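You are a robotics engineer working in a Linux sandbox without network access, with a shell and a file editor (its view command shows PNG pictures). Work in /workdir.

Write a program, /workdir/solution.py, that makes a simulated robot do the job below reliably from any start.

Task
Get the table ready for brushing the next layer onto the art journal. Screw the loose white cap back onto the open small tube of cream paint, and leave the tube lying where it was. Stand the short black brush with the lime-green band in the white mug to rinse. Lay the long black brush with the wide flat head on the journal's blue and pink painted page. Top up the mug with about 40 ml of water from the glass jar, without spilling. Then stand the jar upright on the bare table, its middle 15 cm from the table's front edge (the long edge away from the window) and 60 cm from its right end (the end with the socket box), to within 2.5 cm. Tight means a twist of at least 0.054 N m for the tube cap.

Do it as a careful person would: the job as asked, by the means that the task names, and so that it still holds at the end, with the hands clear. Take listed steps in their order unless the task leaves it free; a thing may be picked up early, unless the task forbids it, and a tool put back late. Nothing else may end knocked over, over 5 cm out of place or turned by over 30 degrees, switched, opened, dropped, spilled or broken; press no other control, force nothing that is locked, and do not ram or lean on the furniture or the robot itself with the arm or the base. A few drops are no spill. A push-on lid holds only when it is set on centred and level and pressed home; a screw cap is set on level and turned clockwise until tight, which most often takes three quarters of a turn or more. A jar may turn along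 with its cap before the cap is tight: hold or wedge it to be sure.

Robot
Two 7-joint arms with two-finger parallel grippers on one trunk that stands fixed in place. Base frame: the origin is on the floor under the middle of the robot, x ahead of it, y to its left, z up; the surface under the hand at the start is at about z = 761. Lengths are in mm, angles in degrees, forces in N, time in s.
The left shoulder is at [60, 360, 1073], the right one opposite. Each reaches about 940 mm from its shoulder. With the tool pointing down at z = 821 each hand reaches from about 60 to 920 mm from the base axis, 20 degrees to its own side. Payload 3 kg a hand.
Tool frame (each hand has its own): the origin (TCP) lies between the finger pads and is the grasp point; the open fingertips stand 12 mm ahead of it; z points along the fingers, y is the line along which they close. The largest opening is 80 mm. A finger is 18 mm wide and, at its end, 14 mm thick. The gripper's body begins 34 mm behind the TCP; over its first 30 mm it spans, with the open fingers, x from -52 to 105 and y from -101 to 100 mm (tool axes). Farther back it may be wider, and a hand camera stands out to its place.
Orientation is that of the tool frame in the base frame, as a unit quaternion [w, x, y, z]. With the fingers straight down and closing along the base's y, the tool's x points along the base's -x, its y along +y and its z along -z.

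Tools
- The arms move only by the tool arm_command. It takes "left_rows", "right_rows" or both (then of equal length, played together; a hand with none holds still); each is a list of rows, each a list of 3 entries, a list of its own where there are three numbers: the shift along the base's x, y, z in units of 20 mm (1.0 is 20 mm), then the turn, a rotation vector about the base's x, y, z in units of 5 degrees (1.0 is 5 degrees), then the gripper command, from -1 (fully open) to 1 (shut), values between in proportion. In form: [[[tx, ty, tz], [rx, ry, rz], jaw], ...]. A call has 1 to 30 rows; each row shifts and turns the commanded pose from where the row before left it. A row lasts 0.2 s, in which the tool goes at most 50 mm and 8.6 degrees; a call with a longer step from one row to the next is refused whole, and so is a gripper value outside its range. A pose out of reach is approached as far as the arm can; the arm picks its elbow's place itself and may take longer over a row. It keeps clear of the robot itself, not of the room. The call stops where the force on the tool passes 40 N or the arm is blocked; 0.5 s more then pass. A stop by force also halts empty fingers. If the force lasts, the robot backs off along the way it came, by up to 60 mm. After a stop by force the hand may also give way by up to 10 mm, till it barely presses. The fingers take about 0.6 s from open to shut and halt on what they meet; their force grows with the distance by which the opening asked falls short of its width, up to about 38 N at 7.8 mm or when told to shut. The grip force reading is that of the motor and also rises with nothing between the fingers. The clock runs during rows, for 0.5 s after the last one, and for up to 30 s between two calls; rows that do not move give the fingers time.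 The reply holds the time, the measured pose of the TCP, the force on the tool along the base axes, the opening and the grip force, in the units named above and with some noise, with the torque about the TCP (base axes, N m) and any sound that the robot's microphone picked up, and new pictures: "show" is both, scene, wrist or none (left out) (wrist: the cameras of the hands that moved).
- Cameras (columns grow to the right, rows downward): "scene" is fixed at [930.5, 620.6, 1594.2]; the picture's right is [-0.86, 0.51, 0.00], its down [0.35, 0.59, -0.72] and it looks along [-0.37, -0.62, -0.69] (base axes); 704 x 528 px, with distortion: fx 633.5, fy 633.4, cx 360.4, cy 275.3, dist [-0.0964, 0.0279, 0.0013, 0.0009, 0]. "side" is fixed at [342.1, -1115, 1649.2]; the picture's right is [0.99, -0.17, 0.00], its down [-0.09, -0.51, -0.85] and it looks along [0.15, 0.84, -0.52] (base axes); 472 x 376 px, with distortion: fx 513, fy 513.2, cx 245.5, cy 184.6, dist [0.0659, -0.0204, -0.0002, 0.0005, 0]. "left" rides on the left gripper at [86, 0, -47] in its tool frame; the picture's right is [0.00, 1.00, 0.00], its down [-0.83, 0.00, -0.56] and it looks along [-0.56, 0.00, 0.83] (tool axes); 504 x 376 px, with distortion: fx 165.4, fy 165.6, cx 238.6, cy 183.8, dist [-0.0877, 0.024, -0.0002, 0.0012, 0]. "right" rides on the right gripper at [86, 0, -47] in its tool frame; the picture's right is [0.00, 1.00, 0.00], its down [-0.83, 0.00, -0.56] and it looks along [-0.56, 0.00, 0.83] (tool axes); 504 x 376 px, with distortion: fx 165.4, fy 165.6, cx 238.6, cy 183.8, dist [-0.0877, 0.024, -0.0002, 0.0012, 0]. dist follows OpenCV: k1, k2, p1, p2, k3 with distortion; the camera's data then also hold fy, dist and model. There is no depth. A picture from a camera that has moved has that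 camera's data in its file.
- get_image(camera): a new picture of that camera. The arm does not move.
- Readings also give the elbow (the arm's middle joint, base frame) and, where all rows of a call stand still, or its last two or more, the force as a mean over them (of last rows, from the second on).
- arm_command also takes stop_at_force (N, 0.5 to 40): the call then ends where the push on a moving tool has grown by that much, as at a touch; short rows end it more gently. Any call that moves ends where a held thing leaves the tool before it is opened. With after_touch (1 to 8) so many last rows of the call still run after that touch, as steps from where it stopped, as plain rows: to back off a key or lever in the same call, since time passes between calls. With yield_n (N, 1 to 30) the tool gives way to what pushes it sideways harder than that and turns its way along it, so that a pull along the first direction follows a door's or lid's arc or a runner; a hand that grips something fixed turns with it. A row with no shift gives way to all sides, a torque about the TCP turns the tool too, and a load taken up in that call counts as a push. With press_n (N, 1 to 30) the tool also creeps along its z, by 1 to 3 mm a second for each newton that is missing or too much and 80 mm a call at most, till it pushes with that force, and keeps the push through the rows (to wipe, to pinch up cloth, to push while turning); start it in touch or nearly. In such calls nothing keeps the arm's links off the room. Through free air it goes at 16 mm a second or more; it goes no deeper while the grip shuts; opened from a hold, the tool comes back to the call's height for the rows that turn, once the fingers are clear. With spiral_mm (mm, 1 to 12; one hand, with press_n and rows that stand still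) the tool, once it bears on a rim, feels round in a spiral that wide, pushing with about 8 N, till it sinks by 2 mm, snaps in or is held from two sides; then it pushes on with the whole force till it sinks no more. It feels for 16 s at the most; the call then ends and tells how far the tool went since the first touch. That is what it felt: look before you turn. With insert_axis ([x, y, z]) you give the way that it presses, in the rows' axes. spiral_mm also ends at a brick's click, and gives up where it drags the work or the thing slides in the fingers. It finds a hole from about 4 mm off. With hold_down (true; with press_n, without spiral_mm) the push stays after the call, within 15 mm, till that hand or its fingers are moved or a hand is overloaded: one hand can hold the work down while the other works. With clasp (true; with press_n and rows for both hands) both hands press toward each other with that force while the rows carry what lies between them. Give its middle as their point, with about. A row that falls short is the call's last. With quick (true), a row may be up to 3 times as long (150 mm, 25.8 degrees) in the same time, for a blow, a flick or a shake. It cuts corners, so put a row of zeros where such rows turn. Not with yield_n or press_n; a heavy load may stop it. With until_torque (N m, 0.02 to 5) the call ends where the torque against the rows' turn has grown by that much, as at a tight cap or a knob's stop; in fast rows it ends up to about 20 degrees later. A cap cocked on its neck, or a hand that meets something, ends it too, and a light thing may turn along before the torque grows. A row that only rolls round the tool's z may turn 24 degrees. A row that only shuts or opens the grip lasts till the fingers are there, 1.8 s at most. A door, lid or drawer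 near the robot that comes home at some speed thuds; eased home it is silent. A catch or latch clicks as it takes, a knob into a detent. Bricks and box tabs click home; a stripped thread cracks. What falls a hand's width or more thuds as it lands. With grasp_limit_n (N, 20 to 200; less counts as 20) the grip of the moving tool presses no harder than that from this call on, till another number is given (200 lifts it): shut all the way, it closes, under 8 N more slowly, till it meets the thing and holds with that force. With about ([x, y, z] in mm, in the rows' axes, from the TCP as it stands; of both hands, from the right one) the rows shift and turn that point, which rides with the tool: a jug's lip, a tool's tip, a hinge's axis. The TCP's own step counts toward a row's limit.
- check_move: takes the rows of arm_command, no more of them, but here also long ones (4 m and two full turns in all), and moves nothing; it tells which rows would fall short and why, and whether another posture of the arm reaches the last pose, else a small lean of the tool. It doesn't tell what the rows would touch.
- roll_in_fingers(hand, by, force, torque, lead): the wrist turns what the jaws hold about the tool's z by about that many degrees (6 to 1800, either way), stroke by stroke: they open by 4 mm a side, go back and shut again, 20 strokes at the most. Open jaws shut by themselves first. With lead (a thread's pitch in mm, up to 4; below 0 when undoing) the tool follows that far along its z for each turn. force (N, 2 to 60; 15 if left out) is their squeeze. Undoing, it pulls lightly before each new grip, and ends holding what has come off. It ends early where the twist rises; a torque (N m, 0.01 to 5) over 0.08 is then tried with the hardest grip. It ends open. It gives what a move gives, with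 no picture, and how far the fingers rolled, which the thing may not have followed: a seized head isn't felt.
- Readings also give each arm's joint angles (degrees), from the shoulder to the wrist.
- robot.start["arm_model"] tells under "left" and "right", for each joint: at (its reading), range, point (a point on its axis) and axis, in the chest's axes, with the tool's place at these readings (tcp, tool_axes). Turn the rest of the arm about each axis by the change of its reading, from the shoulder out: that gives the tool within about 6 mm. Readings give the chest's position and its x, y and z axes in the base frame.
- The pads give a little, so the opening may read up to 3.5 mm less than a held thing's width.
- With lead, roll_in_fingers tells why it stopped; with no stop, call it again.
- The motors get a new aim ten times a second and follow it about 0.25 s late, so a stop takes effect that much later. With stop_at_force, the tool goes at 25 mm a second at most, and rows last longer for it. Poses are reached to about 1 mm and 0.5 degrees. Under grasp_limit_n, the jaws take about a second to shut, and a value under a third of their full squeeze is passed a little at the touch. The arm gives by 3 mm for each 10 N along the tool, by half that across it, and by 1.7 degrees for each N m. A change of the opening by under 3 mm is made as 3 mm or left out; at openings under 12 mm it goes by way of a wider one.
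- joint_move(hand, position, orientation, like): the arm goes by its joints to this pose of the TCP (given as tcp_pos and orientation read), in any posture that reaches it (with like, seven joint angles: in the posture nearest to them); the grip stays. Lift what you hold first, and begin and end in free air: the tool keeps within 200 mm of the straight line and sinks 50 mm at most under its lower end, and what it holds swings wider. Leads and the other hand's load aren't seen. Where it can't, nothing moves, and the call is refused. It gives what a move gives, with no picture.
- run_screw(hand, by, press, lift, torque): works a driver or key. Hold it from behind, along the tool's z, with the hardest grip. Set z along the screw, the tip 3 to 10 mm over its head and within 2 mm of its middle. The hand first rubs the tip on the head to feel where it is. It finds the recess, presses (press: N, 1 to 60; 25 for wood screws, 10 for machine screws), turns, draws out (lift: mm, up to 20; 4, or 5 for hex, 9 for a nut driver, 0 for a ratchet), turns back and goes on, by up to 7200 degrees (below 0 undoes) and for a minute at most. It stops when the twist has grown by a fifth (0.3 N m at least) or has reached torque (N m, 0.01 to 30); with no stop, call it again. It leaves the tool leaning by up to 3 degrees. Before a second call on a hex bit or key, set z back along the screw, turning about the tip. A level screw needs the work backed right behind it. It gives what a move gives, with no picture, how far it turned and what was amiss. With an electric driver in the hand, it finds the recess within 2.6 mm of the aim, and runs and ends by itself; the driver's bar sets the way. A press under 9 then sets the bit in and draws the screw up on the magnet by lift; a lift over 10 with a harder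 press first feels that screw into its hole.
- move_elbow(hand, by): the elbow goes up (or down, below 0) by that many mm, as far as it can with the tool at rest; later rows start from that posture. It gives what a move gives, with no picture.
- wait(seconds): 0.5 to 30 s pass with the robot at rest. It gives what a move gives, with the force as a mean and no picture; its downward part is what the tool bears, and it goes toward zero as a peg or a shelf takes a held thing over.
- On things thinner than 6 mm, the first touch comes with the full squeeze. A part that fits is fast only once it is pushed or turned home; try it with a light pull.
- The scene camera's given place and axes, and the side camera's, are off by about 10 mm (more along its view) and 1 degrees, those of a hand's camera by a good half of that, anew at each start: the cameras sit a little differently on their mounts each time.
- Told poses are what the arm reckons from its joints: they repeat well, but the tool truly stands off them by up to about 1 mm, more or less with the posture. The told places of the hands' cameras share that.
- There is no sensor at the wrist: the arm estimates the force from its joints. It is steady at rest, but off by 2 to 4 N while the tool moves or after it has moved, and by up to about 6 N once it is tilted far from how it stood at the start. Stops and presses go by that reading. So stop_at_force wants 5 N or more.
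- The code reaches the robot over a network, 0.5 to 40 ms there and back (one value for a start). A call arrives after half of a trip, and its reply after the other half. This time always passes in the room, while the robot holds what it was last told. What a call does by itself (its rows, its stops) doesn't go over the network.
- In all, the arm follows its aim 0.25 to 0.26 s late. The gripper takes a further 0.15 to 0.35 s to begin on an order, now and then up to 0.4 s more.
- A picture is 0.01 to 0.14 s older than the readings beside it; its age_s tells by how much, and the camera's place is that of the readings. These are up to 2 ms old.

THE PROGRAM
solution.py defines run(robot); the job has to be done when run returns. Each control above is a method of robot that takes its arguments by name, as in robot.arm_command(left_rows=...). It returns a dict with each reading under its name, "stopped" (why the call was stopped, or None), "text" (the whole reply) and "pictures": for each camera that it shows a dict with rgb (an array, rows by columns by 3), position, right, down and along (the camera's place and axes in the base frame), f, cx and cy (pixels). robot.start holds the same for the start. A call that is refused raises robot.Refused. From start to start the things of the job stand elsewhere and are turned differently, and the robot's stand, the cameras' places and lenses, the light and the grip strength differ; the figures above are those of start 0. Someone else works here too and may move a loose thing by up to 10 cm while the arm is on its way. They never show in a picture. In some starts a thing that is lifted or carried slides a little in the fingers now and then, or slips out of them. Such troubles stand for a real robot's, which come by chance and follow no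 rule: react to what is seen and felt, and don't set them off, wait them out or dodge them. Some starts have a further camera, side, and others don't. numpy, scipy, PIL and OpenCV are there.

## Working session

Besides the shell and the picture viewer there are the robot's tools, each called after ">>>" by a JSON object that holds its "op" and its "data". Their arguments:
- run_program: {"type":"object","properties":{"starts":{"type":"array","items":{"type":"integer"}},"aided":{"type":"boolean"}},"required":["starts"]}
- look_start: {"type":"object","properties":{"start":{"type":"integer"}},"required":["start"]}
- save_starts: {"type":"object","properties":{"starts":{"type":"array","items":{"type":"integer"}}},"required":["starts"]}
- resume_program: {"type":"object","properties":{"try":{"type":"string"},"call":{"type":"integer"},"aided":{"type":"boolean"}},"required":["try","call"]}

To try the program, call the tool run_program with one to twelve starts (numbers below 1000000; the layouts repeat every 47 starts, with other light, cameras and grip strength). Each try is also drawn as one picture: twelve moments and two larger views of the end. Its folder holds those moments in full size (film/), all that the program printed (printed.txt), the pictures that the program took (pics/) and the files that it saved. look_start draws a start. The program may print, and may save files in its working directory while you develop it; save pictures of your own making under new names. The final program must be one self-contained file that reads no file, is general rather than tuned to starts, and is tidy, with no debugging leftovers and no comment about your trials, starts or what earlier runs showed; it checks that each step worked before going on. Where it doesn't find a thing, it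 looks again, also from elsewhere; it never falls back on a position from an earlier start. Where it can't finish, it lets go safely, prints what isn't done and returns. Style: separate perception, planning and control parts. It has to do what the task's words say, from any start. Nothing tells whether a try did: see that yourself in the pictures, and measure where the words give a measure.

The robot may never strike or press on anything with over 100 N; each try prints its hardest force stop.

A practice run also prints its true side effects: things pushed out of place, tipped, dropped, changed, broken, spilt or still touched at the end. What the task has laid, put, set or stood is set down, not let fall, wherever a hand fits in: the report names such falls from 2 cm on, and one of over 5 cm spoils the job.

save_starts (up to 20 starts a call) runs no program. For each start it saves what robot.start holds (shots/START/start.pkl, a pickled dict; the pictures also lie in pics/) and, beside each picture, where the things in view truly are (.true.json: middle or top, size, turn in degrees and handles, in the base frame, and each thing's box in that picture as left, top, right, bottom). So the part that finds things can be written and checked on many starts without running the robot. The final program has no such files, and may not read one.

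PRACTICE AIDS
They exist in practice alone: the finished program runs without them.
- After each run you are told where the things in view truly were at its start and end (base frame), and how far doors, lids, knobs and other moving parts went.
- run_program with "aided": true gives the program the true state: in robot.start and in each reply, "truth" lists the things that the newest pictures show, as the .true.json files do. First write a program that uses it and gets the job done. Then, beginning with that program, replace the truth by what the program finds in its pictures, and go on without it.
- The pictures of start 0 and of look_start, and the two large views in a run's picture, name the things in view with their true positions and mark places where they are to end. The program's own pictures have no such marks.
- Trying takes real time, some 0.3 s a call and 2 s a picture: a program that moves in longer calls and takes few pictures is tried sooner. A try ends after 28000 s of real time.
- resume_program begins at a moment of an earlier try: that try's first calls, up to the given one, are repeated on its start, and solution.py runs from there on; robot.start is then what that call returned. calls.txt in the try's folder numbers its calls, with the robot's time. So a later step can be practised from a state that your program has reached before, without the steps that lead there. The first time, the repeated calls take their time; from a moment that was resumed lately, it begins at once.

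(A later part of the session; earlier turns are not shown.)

```bash
cd /workdir; cat src/p3_planning.py
```

```text
# ======================================================================================
# Planning
# ======================================================================================

SIDES = ("left", "right")
TRAVEL_HEIGHT = 330.0
FINGER_TIP, FINGER_HALF_WIDTH, FINGER_THICKNESS = 12.0, 9.0, 14.0
JAR_GRIP_HEIGHT, JAR_SETTLING = 120.0, 4.5


def box_points(low, high, spacing):
    axes = [np.linspace(a, b, int(np.ceil((b - a) / spacing)) + 1) for a, b in zip(low, high)]
    points = np.stack(combinations(*axes), -1)
    return points[((points == low) | (points == high)).any(1)]


HAND_BODY = np.vstack([box_points([-24, -102, -100], [24, 102, -34], 24),
                       box_points([-52, -22, -85], [-26, 22, -34], 26),
                       box_points([62, -24, -95], [106, 24, -34], 24)]
                      + [ring(52, z, 12) for z in (-110, -140, -170)])
ARM_BALL = np.vstack([ring(62, 0, 12), ring(44, -44, 8), [[0, 0, -62]]])
JAR_SHELL = np.vstack([ring(JAR_RADIUS, z, 16) for z in (0, 24, 48, 72, 96)]
                      + [ring(JAR_NECK, z, 16) for z in (112, JAR_HEIGHT)])


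def finger_points(opening):
    inner = opening / 2
    one = np.vstack([box_points([-FINGER_HALF_WIDTH, inner, -8], [FINGER_HALF_WIDTH, inner + FINGER_THICKNESS, FINGER_TIP], 10),
                     box_points([-10, inner, -34], [10, inner + 26, -20], 20)])
    return np.vstack([one, one * [1, -1, 1]])


class Arm:
    """Kinematics of one arm, for many postures at once."""

    def __init__(self, model, chest, side):
        self.side = side
        self.rest = np.radians(model["at"])
        self.low, self.high = np.radians(model["range"]).T
        self.points = carried(chest, np.array(model["point"]))
        self.axes = unit(model["axis"]) @ chest[:3, :3].T
        self.tool = chest @ pose(model["tcp"], Rotation.from_matrix(np.transpose(model["tool_axes"])).as_matrix())
        self.cross = np.array([np.cross(np.eye(3), axis) for axis in self.axes])
        self.shoulder = self.points[0]

    def forward(self, q):
        """The tool's pose and each joint's point and axis."""
        axes, origin = np.tile(np.eye(3), (len(q), 1, 1)), np.zeros((len(q), 3))
        joints, spins = [], []
        for angle, point, axis, cross in zip((q - self.rest).T[..., None, None], self.points, self.axes, self.cross):
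            joints.append(axes @ point + origin)
            spins.append(axes @ axis)
            axes = axes @ (np.eye(3) + np.sin(angle) * cross + (1 - np.cos(angle)) * (cross @ cross))
            origin = joints[-1] - axes @ point
        return pose(origin, axes) @ self.tool, np.stack(joints, 1), np.stack(spins, 1)

    def approach(self, q, goal, rounds):
        """Least joint motion towards the goal, as the robot makes it; joint limits are not applied."""
        lever = 200.0
        for remaining in range(rounds, -1, -1):
            tool, joints, spins = self.forward(q)
            shift, spin = difference(tool, goal)
            error = np.hstack([shift, lever * np.radians(spin)])
            if not remaining:
                return q, np.linalg.norm(error, axis=1), joints
            rates = np.concatenate([np.cross(spins, tool[:, None, :3, 3] - joints), lever * spins], 2)
            damping = np.eye(6) * (25 + 0.02 * (error ** 2).sum(1))[:, None, None]
            step = (rates @ np.linalg.solve(np.swapaxes(rates, 1, 2) @ rates + damping, error[..., None]))[..., 0]
            q = q + step * np.minimum(1, 0.4 / np.abs(step).max(1).clip(1e-9))[:, None]

    def postures(self, goals, swivels):
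        """One posture for each goal, found from an elbow swung sideways by the swivel."""
        q = np.tile([0.0, 40, 0, 95, 0, 50, 0], (len(goals), 1))
        q[:, 0] = yaw_of(goals[:, :3, 3] - self.shoulder) - 0.7 * swivels
        q[:, 2], q[:, 4] = swivels, -0.8 * swivels
        q = np.radians(q)
        facing = np.swapaxes(self.forward(q)[0][:, :3, :3], 1, 2) @ goals[:, :3, :3]
        q[:, 6] = np.arctan2(facing[:, 1, 0] - facing[:, 0, 1], facing[:, 0, 0] + facing[:, 1, 1])
        q, error, _ = self.approach(q, goals, 22)
        middle = (self.low + self.high) / 2
        return middle + np.radians(wrap(np.degrees(q - middle))), error

    def strain(self, q, joints):
        """Cost of nearing a joint limit, full stretch or the trunk; infinite beyond them."""
        room = np.degrees(np.minimum(q - self.low, self.high - q))
        room[:, 3] = np.minimum(room[:, 3], np.degrees(q[:, 3]) - 30)
        inward = (200 - joints[:, 3, 1] * np.sign(self.shoulder[1])).clip(0)
        cost = ((1 - room / 15).clip(0) ** 2).sum(1) * 4 + (inward / 100) ** 2
        return np.where(room.min(1) < 2, np.inf, cost)

    def reaches(self, goals):
        """Whether upper arm and forearm are long enough for these tool poses."""
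        elbow, wrist = self.points[3], self.points[5]
        x, y, z = carried(np.linalg.inv(self.tool), wrist[None])[0]
        shoulder = np.einsum("...i,...ij->...j", self.shoulder - goals[..., :3, 3], goals[..., :3, :3])
        needed = np.hypot(np.hypot(shoulder[..., 0], shoulder[..., 1]) - np.hypot(x, y), shoulder[..., 2] - z)
        return needed < np.linalg.norm(elbow - self.shoulder) + np.linalg.norm(wrist - elbow) - 1.5


class Relief:
    """Heights of all that stands on the table, grown sideways and upwards by ever wider margins."""
    GRID = Grid(160, 1120, -720, 720, 2.0)
    MARGINS = ((4.0, 2.0), (8.0, 5.0), (16.0, 10.0))
    CLUTTER_DOUBT = 8.0

    def __init__(self, scene, without=()):
        self.table = scene.table
        self.xy = self.GRID.points(0)[..., :2]
        self.height = np.zeros(self.GRID.shape, np.float32)
        for name, spot in scene.things.items():
            if name not in without:
                self.add_thing(name, spot)
        if scene.standing_brush is not None and "short brush" not in without:
            foot, top = scene.standing_brush - UP * self.table
            self.add_rod((foot + top) / 2 + UP * 6, top + UP * 6, 8)
        clutter = 0 * self.height if scene.clutter is None else scene.clutter[CLUTTER_GRID.cells(self.xy)]
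        certain = np.maximum(self.height, clutter - self.CLUTTER_DOUBT)
        self.height = np.maximum(self.height, clutter)
        self.grown = [self.grow(certain, 0, 0)] + [self.grow(self.height, *margin) for margin in self.MARGINS]

    def add_thing(self, name, spot):
        if name == "page":
            self.lift(on_page(spot, self.xy, -3), PAGE_HEIGHT)
        elif name == "mug":
            self.add_rod(spot.point(MUG_HEIGHT), spot.point(MUG_HEIGHT), MUG_RADIUS)
            self.add_rod(spot.point(MUG_HEIGHT - 8), spot.point(MUG_HEIGHT - 14, MUG_HANDLE - 8), 9)
        elif name == "jar":
            self.add_rod(spot.point(JAR_HEIGHT), spot.point(JAR_HEIGHT), JAR_RADIUS)
        elif name == "cap":
            self.add_rod(spot.point(CAP_HEIGHT), spot.point(CAP_HEIGHT), CAP_RADIUS)
        elif name == "tube":
            self.add_rod(spot.point(15, 20 - TUBE_LENGTH / 2), spot.point(38, TUBE_LENGTH / 2 - 15), 22)
        else:
            half, radius = BRUSH_LENGTH[name] / 2, BRUSH_RADIUS[name]
            self.add_rod(spot.point(2 * radius + 1, -half), spot.point(2 * radius + 1, half), radius + 1)

    def add_rod(self, a, b, radius):
        span, offset = (b - a)[:2], self.xy - a[:2]
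        share = (offset @ span / max(span @ span, 1e-9)).clip(0, 1)
        self.lift(np.linalg.norm(offset - share[..., None] * span, axis=-1) <= radius, a[2] + share * (b[2] - a[2]))

    def lift(self, where, height):
        self.height = np.maximum(self.height, np.where(where, height, 0)).astype(np.float32)

    def grow(self, height, sideways, upwards):
        size = 2 * int(sideways / self.GRID.step) + 1
        grown = cv2.dilate(height, cv2.getStructuringElement(cv2.MORPH_ELLIPSE, (size, size)))
        return np.where(grown > 0, grown + upwards + self.table, -np.inf)

    def risk(self, points, costs, floor):
        """For each set of points, the cost of the narrowest margin that it enters."""
        cells, z = self.GRID.cells(points), points[..., 2]
        risk = np.where((z < self.table + floor).any(-1), np.inf, 0.0)
        for grown, cost in zip(self.grown, costs):
            risk = np.maximum(risk, np.where((z < grown[cells]).any(-1), cost, 0.0))
        return risk

    def hand_risk(self, poses, opening):
        return (self.risk(carried(poses, HAND_BODY), (np.inf, 8, 3, 0.8), 9)
                + self.risk(carried(poses, finger_points(opening)), (np.inf, 1.5, 0.5, 0), 0))

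    def load_risk(self, poses, load):
        return self.risk(carried(poses, load), (np.inf, 1, 0.3, 0), -3)

    def arm_risk(self, joints):
        elbow, wrist, flange = joints[:, 3], joints[:, 4], joints[:, 6]
        balls = np.stack([flange, wrist] + [wrist + (elbow - wrist) * share for share in (0.2, 0.4, 0.7, 1.0)], 1)
        return self.risk((balls[:, :, None] + ARM_BALL).reshape(len(joints), -1, 3), (np.inf, np.inf, np.inf, 2), 20)

    def is_free(self, points):
        return np.isinf(self.grown[-1][self.GRID.cells(points)]).all(-1)


@dataclass
class Options:
    """Many routes of one shape for one arm: named tool poses in order, and what each route costs."""
    arm: Arm
    poses: dict
    cost: np.ndarray
    opening: float
    tightest: str
    load: np.ndarray = None
    loaded: tuple = ()
    notes: dict = field(default_factory=dict)

    def subset(self, chosen):
        return replace(self, poses=entries(self.poses, chosen), cost=self.cost[chosen], notes=entries(self.notes, chosen),
                       load=None if self.load is None else self.load[chosen])

    def risk(self, relief, poses, names):
        risk = relief.hand_risk(poses, self.opening)
        return risk + relief.load_risk(poses, self.load) if set(names) <= set(self.loaded) else risk

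    def screened(self, relief):
        """The routes whose named poses are near enough and clear, cheapest first."""
        options = self.subset(np.all([self.arm.reaches(p) for p in self.poses.values()], 0) & np.isfinite(self.cost))
        risk = np.zeros(len(options.cost))
        for name in sorted(self.poses, key=lambda name: name != self.tightest):
            risk = np.maximum(risk, options.risk(relief, options.poses[name], [name]))
            options, risk = options.subset(np.isfinite(risk)), risk[np.isfinite(risk)]
        return options.subset(np.argsort(options.cost + risk, kind="stable"))

    def traced(self, relief, q, names):
        """Follows the named poses from the postures q; gives the postures at each and the worst cost on the way."""
        postures, worst = {names[0]: q}, np.zeros(len(q))
        for a, b in zip(names, names[1:]):
            shift, spin = difference(self.poses[a], self.poses[b])
            steps = int(max(np.linalg.norm(shift, axis=1).max() / 30, np.linalg.norm(spin, axis=1).max() / 10)) + 1
            for share in np.arange(1, steps + 1) / steps:
                goals = between(self.poses[a], self.poses[b], share)
                q, error, joints = self.arm.approach(q, goals, 4)
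                cost = self.arm.strain(q, joints) + relief.arm_risk(joints) + self.risk(relief, goals, [a, b])
                worst = np.maximum(worst, np.where(error > 2, np.inf, cost))
            postures[b] = q
        return postures, worst


@dataclass
class Route:
    """One chosen route, with the arm's posture at each named pose."""
    side: str
    poses: dict
    postures: dict
    cost: float
    notes: dict


def entries(table, index):
    return {name: column[index] for name, column in table.items()}


def feasible_routes(options, relief, posture=None, batches=4, size=60):
    """Traces the most promising options. With a posture the routes begin in it, else in the best of several."""
    options, routes = options.screened(relief), []
    names = list(options.poses)
    pivot = 0 if posture is not None else names.index(options.tightest)
    if posture is None and len(options.cost):
        options = options.subset(np.arange(min(len(options.cost), 1500)))
        options = options.subset(options.arm.postures(options.poses[options.tightest], np.zeros(len(options.cost)))[1] < 12)
    for first in range(0, min(len(options.cost), batches * size), size):
        if routes and min(route.cost for route in routes) < options.cost[first] + 1:
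            break
        index = np.arange(first, min(first + size, len(options.cost)))
        if posture is None:
            index, swivels = combinations(index, [-70.0, -35.0, 0.0, 35.0, 70.0])
            q, error = options.arm.postures(options.poses[options.tightest][index], swivels)
            usable = (error < 0.5) & np.isfinite(options.arm.strain(q, options.arm.forward(q)[1]))
            index, q = index[usable], q[usable]
        else:
            q = np.tile(posture, (len(index), 1))
        if not len(index):
            continue
        batch = options.subset(index)
        earlier, cost_before = batch.traced(relief, q, names[pivot::-1])
        later, cost_after = batch.traced(relief, q, names[pivot:])
        cost = batch.cost + np.maximum(cost_before, cost_after)
        routes += [Route(options.arm.side, entries(batch.poses, i), entries(earlier | later, i), cost[i], entries(batch.notes, i))
                   for i in np.flatnonzero(np.isfinite(cost))]
    return sorted(routes, key=lambda route: route.cost)


def overhead(arm, poses, height):
    """Easy poses at the given height, from which the hand can come down to these poses."""
    offset = poses[..., :3, 3] - arm.shoulder
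    distance = np.linalg.norm(offset[..., :2], axis=-1, keepdims=True)
    position = arm.shoulder + offset * distance.clip(330, 700) / distance
    position[..., 2] = height
    fingers = poses[..., :3, 2]
    lean = np.degrees(np.arccos((-fingers[..., 2]).clip(-1, 1)))
    return pose(position, turn(unit(np.cross(UP, fingers)), 0.4 * lean) @ poses[..., :3, :3])


def descent(arm, table, final, approach):
    """The poses by which a hand comes from travel height to a final pose."""
    above = shifted(approach, UP * 90)
    return {"entry": overhead(arm, above, table + TRAVEL_HEIGHT), "above": above, "near": approach, "final": final}


def cheapest(route_lists):
    return min(itertools.chain(*route_lists), key=lambda route: route.cost, default=None)


def plan_cap_grip(arm, scene):
    yaw, = combinations(np.arange(-165.0, 181, 15))
    grips = pose(scene.things["cap"].point(scene.table + FINGER_TIP + 1.5), tool_axes(yaw))
    poses = descent(arm, scene.table, grips, shifted(grips, UP * 45))
    return cheapest([feasible_routes(Options(arm, poses, np.abs(yaw) / 180, 56, "final"), Relief(scene, ["cap"]))])


def plan_tube_grip(arm, scene):
    tube = scene.things["tube"]
    grips = pose(tube.point(scene.table + 14.5, [21.0]), tool_axes(tube.yaw, TUBE_SLOPE))
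    poses = descent(arm, scene.table, grips, shifted(grips, UP * 55))
    return cheapest([feasible_routes(Options(arm, poses, np.zeros(1), 66, "final"), Relief(scene, ["tube"]))])


def plan_tube_showing(arm, scene):
    """Holds the tube neck up in front of the chest, where the other hand comes at it from above."""
    x, yaw = combinations([470.0, 430, 390], [-90.0, -75, -105])
    shown = pose(np.stack([x, 0 * x, 0 * x + scene.table + 200], -1), tool_axes(yaw, 90))
    poses = {"entry": shifted(shown, UP * 110), "final": shown}
    cost = np.abs(yaw + 90) / 30 + (470 - x) / 100
    return cheapest([feasible_routes(Options(arm, poses, cost, 40, "final"), Relief(scene, ["tube", "cap"]))])


def plan_reaching(arm, scene, final, rise, without=(), opening=40):
    """Comes straight down to one given pose."""
    poses = descent(arm, scene.table, final[None], shifted(final[None], UP * rise))
    return cheapest([feasible_routes(Options(arm, poses, np.zeros(1), opening, "final"), Relief(scene, without))])


def brush_grip(scene, name, shape):
    """Pinches of a lying brush, one for each row of shape: distance from the tip, pitch, roll, cant and skew.

    Also gives where the brush's tip and end then are in the tool frame, and the way to a close journal edge.
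    """
    brush, length, radius = scene.things[name], BRUSH_LENGTH[name], BRUSH_RADIUS[name]
    reach, pitch, roll, cant, skew = shape.T
    page = scene.things["page"]
    floor = scene.table + PAGE_HEIGHT * on_page(page, brush.point(0.0))
    opening = brush_opening(np.abs(skew).max())
    axes = turn(brush.along, cant) @ tool_axes(brush.yaw, pitch, roll)
    lowest = (finger_points(opening) @ np.swapaxes(axes, 1, 2))[..., 2].min(1)
    upward = turn(brush.along, cant) @ UP
    position = brush.point(floor + radius, length / 2 - reach) + upward * ((0.8 - radius - lowest) / upward[:, 2])[:, None]
    held = carried(np.linalg.inv(pose(position, axes)), brush.point(floor + radius, [length / 2, -length / 2]))
    outward = heading(brush.yaw + 90) * np.sign((page.point(0.0) - position) @ heading(brush.yaw + 90))[:, None]
    along, gaps = combinations([-FINGER_HALF_WIDTH, FINGER_HALF_WIDTH], np.arange(0, 30, 0.25))
    blocked = on_page(page, position[:, None] + along[:, None] * brush.along + gaps[:, None] * outward[:, None])
    slack = np.where(blocked & (floor == scene.table), gaps, np.inf).min(1) - FINGER_THICKNESS - radius
    squeeze = (opening / 2 - radius - 0.45 * slack).clip(0, opening / 2 - radius + 0.5)
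    return pose(position - outward * squeeze[:, None], turn(UP, skew) @ axes), held, outward * (squeeze > 2)[:, None]


def brush_opening(skew):
    return 22.0 + 0.4 * abs(skew)


def brush_grip_options(arm, scene, name, from_tip, cost_of, skew):
    shape = np.stack(combinations(from_tip, [0.0, -12, 12, -22, 22, -30, 30, -37, 37, -44, 44], [0.0, 180],
                                  np.array([0.0, -1.3, 1.3]) * BRUSH_RADIUS[name], [skew]), -1)
    grips, held, _ = brush_grip(scene, name, shape)
    cost = cost_of(shape[:, 0]) + (shape[:, 1] / 25) ** 2 + np.abs(shape[:, 3]) / 4 + (skew / 20) ** 2
    return Options(arm, descent(arm, scene.table, grips, shifted(grips, UP * 40)), cost, brush_opening(skew), "final",
                   notes={"held": held, "shape": shape})


def rod_points(ends):
    return ends[..., :1, :] + np.linspace(0, 1, 24)[:, None] * (ends[..., 1:, :] - ends[..., :1, :])


def plan_laying(arm, scene, name, held, middles, yaws, cost):
    """Lays a held brush level with its middle at one of the given points."""
    along = unit(held[0] - held[1])
    across = unit(np.array([0.0, 1, 0]) - along * along[1])
    normal = np.cross(along, across)
    sign = -np.sign(normal[2])
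    axes = turn(UP, yaws) @ np.stack([along, across * sign, normal * sign])
    finals = pose(middles + UP * BRUSH_RADIUS[name] - axes @ held.mean(0), axes)
    lowest = carried(finals, finger_points(10))[..., 2].min(1)
    finals = shifted(finals, UP * (middles[:, 2] + 0.8 - lowest).clip(0)[:, None])
    options = Options(arm, descent(arm, scene.table, finals, shifted(finals, UP * 40)), cost, 24, "final",
                      np.tile(rod_points(held), (len(cost), 1, 1)), ("entry", "above", "near", "final"),
                      {"middle": middles, "yaw": yaws})
    return cheapest([feasible_routes(options, Relief(scene, [name]))])


def plan_laying_aside(arm, scene, held):
    """Lays the short brush on the bare table near the robot, where it can be taken again by its handle."""
    yaw, x, y = combinations([0.0, 30, -30, 60, -60, 90, -90], [40.0, 0], [0.0, 60, -60, -120])
    middles = scene.jar_goal.point(scene.table) + np.stack([x, y, 0 * x], -1)
    footprints = middles[:, None] + np.linspace(-110, 110, 12)[:, None] * heading(yaw)[:, None]
    cost = np.where(Relief(scene, ["short brush"]).is_free(footprints), np.abs(yaw) / 90 + np.abs(y) / 100, np.inf)
    return plan_laying(arm, scene, "short brush", held, middles, yaw, cost)


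def plan_laying_on_page(arm, scene, held):
    page = scene.things["page"]
    slant, flip, aside = combinations([27.0, -27, 15, -15, 0], [0.0, 180], [0.0, -15, 15])
    middles = page.point(scene.table + PAGE_HEIGHT) + aside[:, None] * heading(page.yaw + 90)
    cost = (27 - np.abs(slant)) / 20 + np.abs(aside) / 10
    return plan_laying(arm, scene, "long brush", held, middles, page.yaw + slant + flip, cost)


def leaning_brush(scene, azimuth, lean):
    """The tip and the end of the short brush in the mug, with its tip near the wall that it leans away from."""
    foot = scene.things["mug"].point(scene.table + MUG_FLOOR + 3) - heading(azimuth) * (MUG_BORE - 13)
    axis = heading(azimuth) * np.sin(np.radians(lean))[..., None] + UP * np.cos(np.radians(lean))[..., None]
    return np.stack([foot, foot + axis * BRUSH_LENGTH["short brush"]], -2)


def standing_options(arm, scene, held, azimuth_costs):
    """Ways to stand the held short brush in the mug; azimuth_costs rates the sides that it may lean to."""
    index, lean, spin = combinations(np.arange(len(azimuth_costs)), [31.0, 24, 17, 11], np.arange(0.0, 360, 15))
    azimuth = index * 360.0 / len(azimuth_costs)
    ends = leaning_brush(scene, azimuth, lean)
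    down, along = unit(ends[:, 0] - ends[:, 1]), unit(held[0] - held[1])
    across = unit(np.array([0.0, 1, 0]) - along * along[1])
    level = np.einsum("nij,nj->ni", turn(down, spin), heading(azimuth + 90))
    axes = np.stack([down, level, np.cross(down, level)], -1) @ np.stack([along, across, np.cross(along, across)])
    finals = pose(ends[:, 0] - axes @ held[0], axes)
    centred = scene.things["mug"].point(scene.table + MUG_HEIGHT + 20) - ends[:, 0]
    near, clear = shifted(finals, centred), shifted(finals, -32 * axes[..., 2])
    poses = {"entry": overhead(arm, near, scene.table + TRAVEL_HEIGHT + 30), "near": near, "final": finals,
             "clear": clear, "exit": shifted(clear, UP * 90)}
    cost = azimuth_costs[index] + (31 - lean) / 10 + np.where(axes[:, 2, 2] > -0.1, np.inf, 1.5 * (1 + axes[:, 2, 2]))
    return Options(arm, poses, cost, 30, "final", np.tile(rod_points(held), (len(cost), 1, 1)), ("entry", "near"),
                   {"ends": ends, "azimuth": azimuth, "lean": lean})


def plan_standing(arm, scene, held, azimuth_costs, relief=None):
    relief = relief or Relief(scene, ["short brush"])
    return cheapest([feasible_routes(standing_options(arm, scene, held, azimuth_costs), relief)])


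def with_sequel(routes, kind_of, sequel):
    """The route that is cheapest together with the one that the sequel, a planner, finds to follow it."""
    best, tried = None, set()
    for route in sorted(routes, key=lambda route: route.cost):
        if kind_of(route) in tried:
            continue
        if len(tried) > (12 if best else 40) or best and route.cost + 1 > best.cost:
            break
        tried.add(kind_of(route))
        following = sequel(route)
        if following and (best is None or route.cost + following.cost < best.cost):
            best = replace(route, cost=route.cost + following.cost)
    return best


def plan_brush_grip(arms, scene, name, from_tip, cost_of, sequel, skews=(0.0,)):
    """The cheapest pinch of a brush, given a planner for what is then done with it."""
    relief = Relief(scene, [name])
    routes = [route for arm in arms.values() for skew in skews
              for route in feasible_routes(brush_grip_options(arm, scene, name, from_tip, cost_of, skew), relief, size=250)]
    return with_sequel(routes, lambda route: (route.side, *route.notes["shape"]),
                       lambda route: sequel(arms[route.side], route.notes["held"]))


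def jar_grips(yaw, pitch):
    """Tool poses on the jar's neck, in the frame of the jar's base."""
    return pose(UP * JAR_GRIP_HEIGHT - 3 * heading(yaw), tool_axes(yaw, pitch))


def lip_height(tilt):
    """How high over the mug's rim the lip has to be for the jar's wall to clear the rim."""
    tilt = np.radians(tilt)
    return np.maximum(21.0, 5 + 26 / np.tan(tilt) + 7.5 / np.sin(tilt))


def tipped_jar(scene, direction, tilt, aside=0.0, back=17.0, height=None):
    """Poses of the jar's base with its lip over the mug; its x axis points the way that it tips."""
    height = lip_height(tilt) if height is None else height
    lip = scene.things["mug"].point(scene.table + MUG_HEIGHT + height) - back * heading(direction)
    lip = lip + np.asarray(aside)[..., None] * heading(direction + 90)
    axes = turn(UP, direction) @ turn([0, 1, 0], tilt)
    return pose(lip - axes @ [JAR_BORE[-1][1], 0, JAR_HEIGHT], axes)


def pouring_options(arm, scene, tilts):
    """Ways to take the jar by its neck and tip it over the mug, between the fingertips and one finger."""
    jar, mug = (scene.things[name].point(scene.table) for name in ("jar", "mug"))
    swerve, pitch, way, slant, twist, stretch = combinations(
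        [0.0, -25, 25, -50, 50, -75, 75], [55.0, 45, 35, 65], [-1.0, 1], [0.0, -15, 15, -30, 30, -45, 45, -65, 65, -85],
        [0.0, 45], [0.0, 1])
    direction, aside = yaw_of(mug - arm.shoulder) + way * (90 + slant), way * 12 * stretch
    in_jar = shifted(jar_grips(-way * (45 + 5 * stretch), pitch), UP * JAR_SETTLING)
    grips = shifted(jar_grips(yaw_of(jar - arm.shoulder) + swerve, pitch), jar)
    forward = heading(yaw_of(grips[:, :3, 2]))
    poses = {"entry": overhead(arm, grips, scene.table + TRAVEL_HEIGHT), "above": shifted(grips, UP * 70 - 35 * forward),
             "near": shifted(grips, UP * 42 - 25 * forward), "final": grips, "lifted": shifted(grips, UP * 115),
             "beside": tipped_jar(scene, direction - way * twist, 0.0, aside, 60, 140) @ in_jar,
             "leaning": tipped_jar(scene, direction - way * twist / 2, 25.0, aside, 30, 75) @ in_jar}
    for name, tilt in zip(("brim", "flowing", "peak"), tilts):
        poses[name] = tipped_jar(scene, direction, tilt, aside) @ in_jar
    cost = np.abs(swerve) / 60 + np.abs(slant) / 90 + np.abs(pitch - 52) / 15 + twist / 200 + 2.5 * stretch
    return Options(arm, poses, cost, 80, "peak", carried(np.linalg.inv(in_jar), JAR_SHELL),
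                   ("lifted", "beside", "leaning", "brim", "flowing", "peak"),
                   {"direction": direction, "aside": aside, "in jar": in_jar})


def plan_pouring(arms, scene, tilts):
    relief = Relief(scene, ["jar"])
    routes = [route for arm in arms.values()
              for route in feasible_routes(pouring_options(arm, scene, tilts), relief, batches=6, size=120)]
    return with_sequel(routes, lambda route: (route.side, *np.degrees(route.postures["beside"]) // 20),
                       lambda route: plan_jar_setting(arms[route.side], scene, route.poses["beside"], route.postures["beside"],
                                                      route.notes["in jar"], scene.jar_goal))


def rate_leaning_sides(arms, scene, count=12):
    """For each side to which the brush may lean in the mug, the cost of the best pour that it leaves open."""
    relief, tilts = Relief(scene, ["jar", "short brush"]), (42.0, 62.0, 85.0)
    routes = [route for arm in arms.values() for route in feasible_routes(pouring_options(arm, scene, tilts), relief, size=300)]
    costs = np.full(count, 30.0)
    for route in routes:
        poses = np.array([route.poses[name] for name in ("beside", "leaning", "brim", "flowing", "peak")])
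        solid = np.vstack([HAND_BODY, finger_points(62), carried(np.linalg.inv(route.notes["in jar"]), JAR_SHELL)])
        swept = carried(poses, solid).reshape(-1, 3)
        swept = swept[swept[:, 2] < scene.table + 220]
        ends = leaning_brush(scene, *combinations(np.arange(count) * 360.0 / count, [30.0, 38.0]))
        gap = np.linalg.norm(rod_points(ends)[:, 14::3, None] - swept, axis=-1).reshape(count, -1).min(1)
        costs = np.minimum(costs, route.cost + ((55 - gap).clip(0) / 10) ** 2)
    return costs - costs.min()


def plan_jar_setting(arm, scene, start, posture, in_jar, goal):
    """Carries the upright jar from where the hand is to the goal."""
    yaw, bow = combinations(np.arange(-180.0, 180, 15), [0.0, -120, 120])
    finals = pose(goal.point(scene.table), turn(UP, yaw)) @ in_jar
    above, starts = shifted(finals, UP * 115), np.tile(start, (len(yaw), 1, 1))
    midway = shifted(between(starts, above, 0.5), bow[:, None] * unit(np.cross(UP, above[0, :3, 3] - start[:3, 3])))
    clear = shifted(finals, UP * 42 - 25 * heading(yaw_of(finals[:, :3, 2])))
    poses = {"start": starts, "midway": midway, "above": above, "final": finals, "clear": clear, "exit": shifted(clear, UP * 120)}
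    cost = np.linalg.norm(difference(starts, finals)[1], axis=1) / 180 + np.abs(bow) / 200
    load = np.tile(carried(np.linalg.inv(in_jar), JAR_SHELL), (len(yaw), 1, 1))
    options = Options(arm, poses, cost, 80, "final", load, ("start", "midway", "above", "final"))
    return cheapest([feasible_routes(options, Relief(scene, ["jar"]), posture, size=72)])


def jar_volume(tilt, surface):
    """What the tilted jar holds below a level surface, given by its height over the middle of the base."""
    z = np.linspace(JAR_BORE[0][0], JAR_HEIGHT, 250)
    radius, tilt = np.interp(z, *np.transpose(JAR_BORE)), np.radians(max(tilt, 0.01))
    cut = ((z * np.cos(tilt) - surface) / np.sin(tilt) / radius).clip(-1, 1)
    return float((radius ** 2 * (np.arccos(cut) - cut * np.sqrt(1 - cut ** 2))).mean() * (z[-1] - z[0]) / 1000)


def brimful(tilt):
    """What the jar holds at this tilt with the water just at the lip."""
    return jar_volume(tilt, JAR_HEIGHT * np.cos(np.radians(tilt)) - JAR_BORE[-1][1] * np.sin(np.radians(tilt)))


def brim_tilt(volume):
    return brentq(lambda tilt: brimful(tilt) - np.clip(volume, 15, brimful(15)), 10, 100)


def pouring_tilts(volume, amount):
    """The tilt to start from, then one for each row of a brisk pour."""
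    return list(brim_tilt(volume) + np.array([-10, -4.5, 2.5] + [8.5] * 6 + [1.5, -5.5, -10]))
```

```bash
cd /workdir; cat src/p4_control.py
```

```text
# ======================================================================================
# Control
# ======================================================================================

SURVEY = {"right": [(400, -190, 0, -22, 0), (400, -450, -80, -10, 0), (640, -330, -20, -12, 0), (570, -70, 45, -12, 0),
                    (760, -90, 70, -5, 0), (800, -260, 0, 25, 180)],
          "left": [(410, 250, 0, -20, 0), (560, 110, -45, -12, 0), (650, 350, -20, -12, 0), (740, 110, 35, -10, 0),
                   (800, 200, 20, 25, 180)]}
SURVEY_HEIGHT = 245.0
TRIES = 4


class Mishap(Exception):
    """Something went otherwise than planned; the step may be tried again."""


class Unfinished(Exception):
    """A step cannot be done."""


class Hand:
    """One arm with its gripper and camera."""

    def __init__(self, robot, readings, side):
        self.robot, self.readings, self.side = robot, readings, side
        chest = pose(readings["chest position"], np.transpose(readings["chest axes"]))
        self.arm = Arm(readings["arm_model"][side], chest, side)
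        self.jaw = -1.0
        self.parked = False

    def reading(self, name):
        return np.asarray(self.readings[f"{self.side}_{name}"], float)

    @property
    def pose(self):
        return pose(self.reading("tcp_pos"), Rotation.from_quat(np.roll(self.reading("orientation"), -1)).as_matrix())

    @property
    def posture(self):
        return np.radians(self.reading("joint angles"))

    @property
    def width(self):
        return float(self.reading("grip_width"))

    def call(self, control, **arguments):
        try:
            reply = getattr(self.robot, control)(**arguments)
        except self.robot.Refused as refusal:
            raise Mishap(f"{control} was refused: {refusal}") from refusal
        self.readings.update(reply)
        return reply

    def rows(self, poses):
        poses = np.array([self.pose, *poses])
        shifts, spins = difference(poses[:-1], poses[1:])
        return [[(shift / 20).tolist(), (spin / 5).tolist(), self.jaw] for shift, spin in zip(shifts, spins)]

    def play(self, poses, **options):
        """Goes through the poses, one in each row; gives the reason if it was stopped."""
        self.parked = False
        rows = self.rows(poses)
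        for first in range(0, len(rows), 30):
            stopped = self.call("arm_command", **{f"{self.side}_rows": rows[first:first + 30]}, **options)["stopped"]
            if stopped:
                return stopped
        return None

    def steps(self, goals, shift, spin):
        """Poses along straight lines through the goals, with a gentle start and end."""
        path = np.array([self.pose, *goals])
        shifts, spins = difference(path[:-1], path[1:])
        lengths = np.maximum(np.linalg.norm(shifts, axis=1) / shift, np.linalg.norm(spins, axis=1) / spin).clip(1e-6)
        poses = []
        for a, b, length in zip(path, path[1:], lengths):
            count = int(np.ceil(length)) + 2 * (length > 2)
            pace = np.ones(count)
            pace[[0, -1]] = 0.4
            poses += [between(a, b, share) for share in np.cumsum(pace) / pace.sum()]
        return poses

    def glide(self, *goals, shift=45.0, spin=8.0):
        stopped = self.play(self.steps(goals, shift, spin))
        miss, twist = map(np.linalg.norm, difference(self.pose, goals[-1]))
        if stopped or miss > 12 or twist > 5:
            raise Mishap(stopped or f"the {self.side} hand fell short by {miss:.0f} mm")

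    def align(self, goal):
        """Comes to rest exactly at a nearby pose."""
        for _ in range(3):
            miss, twist = map(np.linalg.norm, difference(self.pose, goal))
            if miss < 0.35 and twist < 0.4:
                return
            self.glide(goal, shift=15.0, spin=4.0)

    def feel(self, goal, force=6.0, slow=14.0):
        """Goes to the goal, slowly at the end, and stops at a touch. Gives the distance that was left."""
        shift = difference(self.pose, goal)[0]
        stages = [(shifted(goal, -unit(shift) * slow), 5.0)] if np.linalg.norm(shift) > slow + 3 else []
        for stage, step in stages + [(goal, 1.5)]:
            if self.play(self.steps([stage], step, 2.0), stop_at_force=force):
                break
        return float(difference(self.pose, goal)[0] @ unit(shift))

    def swing(self, goal, posture):
        self.parked = False
        stopped = self.call("joint_move", hand=self.side, position=goal[:3, 3].tolist(), like=np.degrees(posture).tolist(),
                            orientation=np.roll(Rotation.from_matrix(goal[:3, :3]).as_quat(), 1).tolist())["stopped"]
        if stopped:
            raise Mishap(stopped)

    def set_jaws(self, width):
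        self.jaw = float(np.clip(1 - width / 40, -1, 1))
        self.call("arm_command", **{f"{self.side}_rows": [[[0, 0, 0], [0, 0, 0], self.jaw]] * 3})

    def rise(self, table):
        """Goes straight up clear of all things, then to travel height."""
        here = self.pose
        if here[2, 3] > table + TRAVEL_HEIGHT - 20:
            return
        clear = shifted(here, UP * max(0.0, table + 220 - here[2, 3]))
        stopped = self.play(self.steps([clear, overhead(self.arm, clear, table + TRAVEL_HEIGHT)], 45.0, 8.0))
        if stopped:
            raise Mishap(stopped)

    def park(self, table):
        if not self.parked:
            self.rise(table)
            outward = np.sign(self.arm.shoulder[1])
            rest = pose(self.arm.shoulder * [1, 1, 0] + [290, 170 * outward, table + TRAVEL_HEIGHT + 20], tool_axes(20 * outward))
            self.swing(rest, self.arm.postures(rest[None], np.zeros(1))[0][0])
            self.parked = True

    def picture(self):
        self.call("wait", seconds=0.5)
        return self.robot.get_image(camera=self.side)["pictures"][self.side]


class Job:
    """The steps of the task, each with its checks."""

    def __init__(self, robot):
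        readings = dict(robot.start)
        self.hands = {side: Hand(robot, readings, side) for side in SIDES}
        self.arms = {side: hand.arm for side, hand in self.hands.items()}
        self.scene = Scene()
        self.sight = Sight(self.scene)

    # ---- looking and getting there

    def look(self, hand):
        return self.sight.view(hand.side, hand.picture(), hand.pose, hand.width)

    def survey(self):
        views = {}
        for side, hand in self.hands.items():
            self.make_way_for(hand)
            views[side] = []
            for x, y, yaw, pitch, roll in SURVEY[side]:
                goal = pose([x, y, NOMINAL_TABLE + SURVEY_HEIGHT], tool_axes(yaw, pitch, roll))
                if not views[side] or roll:
                    hand.rise(NOMINAL_TABLE)
                    entry = overhead(hand.arm, goal, NOMINAL_TABLE + TRAVEL_HEIGHT)
                    hand.swing(entry, hand.arm.postures(entry[None], np.zeros(1))[0][0])
                hand.glide(goal)
                views[side].append(self.look(hand))
        self.sight.take_in(views)

    def make_way_for(self, hand):
        for other in self.hands.values():
            if other is not hand:
                other.park(self.scene.table)

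    def enter(self, route, what, alone=True):
        """Brings the route's hand to the first pose of the route, in the planned posture."""
        if route is None:
            raise Unfinished(f"no safe way to {what}")
        hand = self.hands[route.side]
        if alone:
            self.make_way_for(hand)
        hand.rise(self.scene.table)
        hand.swing(route.poses["entry"], route.postures["entry"])
        return hand

    def close_in(self, name, plan, opening_for):
        """Comes down to just over a thing, looking on the way; starts afresh if something has been moved.

        Gives the hand, the route and the shift and turn by which the thing was found off its planned place.
        """
        for _ in range(TRIES + 2):
            planned, route = dict(self.scene.things), plan()
            hand = self.enter(route, f"reach the {name}")
            if opening_for:
                hand.set_jaws(opening_for(route))
            views = []
            for stage in [stage for stage in ("above", "near") if stage in route.poses]:
                hand.glide(route.poses[stage])
                views.append(self.look(hand))
                if not self.sight.follow(name, views):
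                    self.search(name)
                    break
                if any(spot.distance(planned[other]) > 10 for other, spot in self.scene.things.items()):
                    break
            else:
                correction = frame_of(self.scene.things[name]) @ np.linalg.inv(frame_of(planned[name]))
                return hand, route, correction, views
        raise Unfinished(f"the {name} could not be approached")

    def search(self, name):
        print("search", name)
        self.sight.follow(name, [])

    def grasp(self, hand, name, least, most):
        hand.set_jaws(0)
        if not least < hand.width < most:
            raise Mishap(f"the fingers closed to {hand.width:.1f} mm on the {name}")
        return self.scene.things.pop(name)

    # ---- the cap

    def fetch_cap(self):
        hand, route, correction, _ = self.close_in("cap", lambda: plan_cap_grip(self.arms["right"], self.scene), lambda _: 56)
        hand.align(correction @ route.poses["near"])
        if hand.feel(correction @ route.poses["final"], slow=6) > 3:
            raise Mishap("the fingers met something on the way to the cap")
        self.grasp(hand, "cap", 30, 38)
        hand.glide(route.poses["near"])
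        return hand

    def fetch_tube(self):
        hand, route, correction, _ = self.close_in("tube", lambda: plan_tube_grip(self.arms["left"], self.scene), lambda _: 66)
        hand.align(correction @ route.poses["near"])
        if hand.feel(correction @ route.poses["final"], slow=6) > 3:
            raise Mishap("the fingers met something on the way to the tube")
        grip = hand.pose
        spot = self.grasp(hand, "tube", 30, 46)
        hand.glide(route.poses["near"], shift=15.0)
        return hand, spot, grip

    def screw_cap_on(self):
        turner = self.fetch_cap()
        cap = self.sight.held_cap(self.look(turner))
        holder, tube, grip = self.fetch_tube()
        self.look(holder)
        route = plan_tube_showing(holder.arm, self.scene)
        self.enter(route, "hold the tube up")
        holder.glide(route.poses["final"])
        self.look(holder)
        neck = carried(holder.pose @ np.linalg.inv(grip), tube.point(self.scene.table + 19.6, [TUBE_LENGTH / 2]))[0]
        self.enter(plan_reaching(turner.arm, self.scene, pose(neck + UP * 40, tool_axes(60)), 5), "reach the neck", alone=False)
        views = []
        for yaw, height in ((60, 42), (130, 36), (100, 30)):
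            turner.glide(pose(neck + UP * height, tool_axes(yaw)))
            views.append(self.look(turner))
        neck = self.sight.neck(views, neck)
        axes = tool_axes(100)
        seated = pose(neck - axes @ (cap * [1, 1, 0]), axes)
        turner.align(shifted(seated, UP * 22))
        gap = turner.feel(seated, slow=22)
        reply = turner.call("arm_command", right_rows=[[[0, 0, 0], [0, 0, 0], 1.0]] * 5, press_n=6)
        before = turner.pose[2, 3]
        reply = turner.call("roll_in_fingers", hand=turner.side, by=720, force=20, torque=CAP_TORQUE, lead=3)
        print("cap gap", round(gap, 1), round(before - neck[2], 1), "sank", round(before - turner.pose[2, 3], 1), reply["stopped"],
              [line for line in reply["text"].split("\n") if "left_" not in line and "right_" not in line and "chest" not in line])
        turner.set_jaws(70)
        turner.glide(shifted(turner.pose, UP * 40))
        self.look(turner)
        turner.park(self.scene.table)
        route = plan_reaching(holder.arm, self.scene, grip, 40)
        self.enter(route, "lay the tube down")
        holder.glide(route.poses["above"], route.poses["near"])
        print("tube down", round(holder.feel(grip), 1))
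        holder.set_jaws(66)
        holder.glide(route.poses["near"], shift=20.0)
        self.scene.things["tube"] = tube
        self.look(holder)

    # ---- the brushes

    def fetch_brush(self, name, plan):
        hand, route, _, _ = self.close_in(name, plan, lambda route: brush_opening(route.notes["shape"][4]))
        (grip,), (held,), (to_journal,) = brush_grip(self.scene, name, route.notes["shape"][None])
        for _ in range(TRIES):
            hand.align(shifted(grip, UP * 17))
            gap = hand.feel(grip, slow=17)
            print(name, route.side, route.notes["shape"], "gap", round(gap, 1), to_journal.round(1))
            if gap < 1.8:
                break
            hand.glide(shifted(hand.pose, UP * (17 - gap)))
            grip = shifted(grip, to_journal * (-1.3 if gap > 7 else 0.9))
        else:
            raise Mishap(f"the fingers did not get down beside the {name}")
        self.grasp(hand, name, 1.5, 20)
        hand.glide(shifted(grip, UP * 40), shift=12.0)
        print("width", hand.width)
        self.look(hand)
        return hand, held

    def lay_down(self, hand, name, route):
        hand.glide(route.poses["above"], route.poses["near"])
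        self.look(hand)
        print("laid", round(hand.feel(route.poses["final"]), 1), hand.width)
        hand.set_jaws(24)
        hand.glide(route.poses["near"], shift=20.0)
        self.scene.things[name] = Spot(*route.notes["middle"][:2], route.notes["yaw"])
        self.look(hand)

    def stand_short_brush(self):
        name, scene = "short brush", self.scene
        sides = rate_leaning_sides(self.arms, scene)

        def plan_by_handle():
            return plan_brush_grip(self.arms, scene, name, [152.0, 140, 162], lambda reach: abs(reach - 152) / 15,
                                   lambda arm, held: plan_standing(arm, scene, held, sides))

        def plan_anyhow():
            return plan_brush_grip(self.arms, scene, name, [90.0, 70, 50, 30, 110, 130, 150], lambda reach: ((reach - 90) / 40) ** 2,
                                   lambda arm, held: plan_laying_aside(arm, scene, held), (0, 20, -20, 35, -35, 48, -48, 60, -60))

        if plan_by_handle() is None:
            hand, held = self.fetch_brush(name, plan_anyhow)
            route = plan_laying_aside(hand.arm, scene, held)
            self.lay_down(self.enter(route, "lay the short brush aside"), name, route)
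        hand, held = self.fetch_brush(name, plan_by_handle)
        hand, route, correction, _ = self.close_in("mug", lambda: plan_standing(hand.arm, scene, held, sides), None)
        centre = scene.things["mug"].point(0.0)
        offset = centre - carried(np.linalg.inv(correction), centre[None])[0]
        hand.align(shifted(route.poses["near"], offset))
        print("stand", route.notes["azimuth"], route.notes["lean"], round(hand.feel(shifted(route.poses["final"], offset), slow=8), 1), hand.width)
        self.look(hand)
        hand.set_jaws(30)
        hand.glide(shifted(route.poses["clear"], offset), shift=8.0)
        self.look(hand)
        hand.glide(shifted(route.poses["exit"], offset))
        scene.standing_brush = self.sight.standing_brush([self.look(hand)], route.notes["ends"] + offset)

    def lay_long_brush(self):
        name, scene = "long brush", self.scene
        hand, held = self.fetch_brush(name, lambda: plan_brush_grip(
            self.arms, scene, name, [110.0, 85, 135, 60, 160, 185], lambda reach: ((reach - 110) / 35) ** 2,
            lambda arm, held: plan_laying_on_page(arm, scene, held), (0, 20, -20, 35, -35)))
        route = plan_laying_on_page(hand.arm, scene, held)
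        self.lay_down(self.enter(route, "lay the long brush on the page"), name, route)

    # ---- the water

    def pour_and_set_jar(self):
        scene = self.scene
        hand, route, _, views = self.close_in("jar", lambda: plan_pouring(self.arms, scene, (48.0, 62.0, 80.0)), lambda _: 80)
        volume = jar_volume(0.0, self.sight.water_level(views))
        tilts = pouring_tilts(volume, POUR_ML)
        planned = scene.things["jar"]
        route = plan_pouring(self.arms, scene, (tilts[0], (tilts[0] + max(tilts)) / 2, max(tilts)))
        hand.glide(route.poses["near"]) if False else None
        self.enter(route, "pour")
        hand = self.hands[route.side]
        hand.set_jaws(80)
        hand.glide(route.poses["above"], route.poses["near"])
        self.look(hand)
        hand.align(shifted(route.poses["final"], UP * 25))
        if hand.feel(route.poses["final"], slow=4) > 3:
            raise Mishap("the fingers met something on the way to the jar's neck")
        self.look(hand)
        self.grasp(hand, "jar", 55, 68)
        self.look(hand)
        hand.glide(shifted(route.poses["final"], UP * 15), shift=5.0)
        self.look(hand)
        hand.glide(route.poses["lifted"], route.poses["beside"], shift=18.0, spin=4.0)
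        self.look(hand)
        hand.glide(route.poses["leaning"], shift=12.0, spin=3.0)
        self.look(hand)
        hand.glide(route.poses["brim"], shift=10.0, spin=2.5)
        hand.align(route.poses["brim"])
        self.look(hand)
        in_jar = route.notes["in jar"]
        poses = tipped_jar(scene, route.notes["direction"], np.array(tilts[1:]), route.notes["aside"]) @ in_jar
        print("pour", route.side, round(volume), np.round(tilts, 1), hand.play(poses))
        self.look(hand)
        hand.glide(route.poses["leaning"], route.poses["beside"], shift=12.0, spin=3.0)
        route = plan_jar_setting(hand.arm, scene, hand.pose, hand.posture, in_jar, scene.jar_goal)
        hand.glide(route.poses["midway"], route.poses["above"], shifted(route.poses["final"], UP * 20), shift=20.0, spin=4.0)
        self.look(hand)
        print("set", round(hand.feel(shifted(route.poses["final"], -UP * 6), force=5, slow=18), 1))
        hand.set_jaws(80)
        scene.things["jar"] = scene.jar_goal
        hand.glide(shifted(hand.pose, UP * 25), route.poses["clear"], shift=15.0)
        views = [self.look(hand)]
        hand.glide(between(route.poses["clear"], route.poses["exit"], 0.25))
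        views.append(self.look(hand))
        self.sight.follow("jar", views)
        print("poured", round(volume - jar_volume(0.0, self.sight.water_level(views))))


def run(robot):
    job = Job(robot)
    job.survey()
    for step in (job.screw_cap_on, job.stand_short_brush, job.lay_long_brush, job.pour_and_set_jar):
        try:
            step()
        except (Mishap, Unfinished) as trouble:
            print("not done:", step.__name__, trouble)
            return
    for hand in job.hands.values():
        hand.park(job.scene.table)
```

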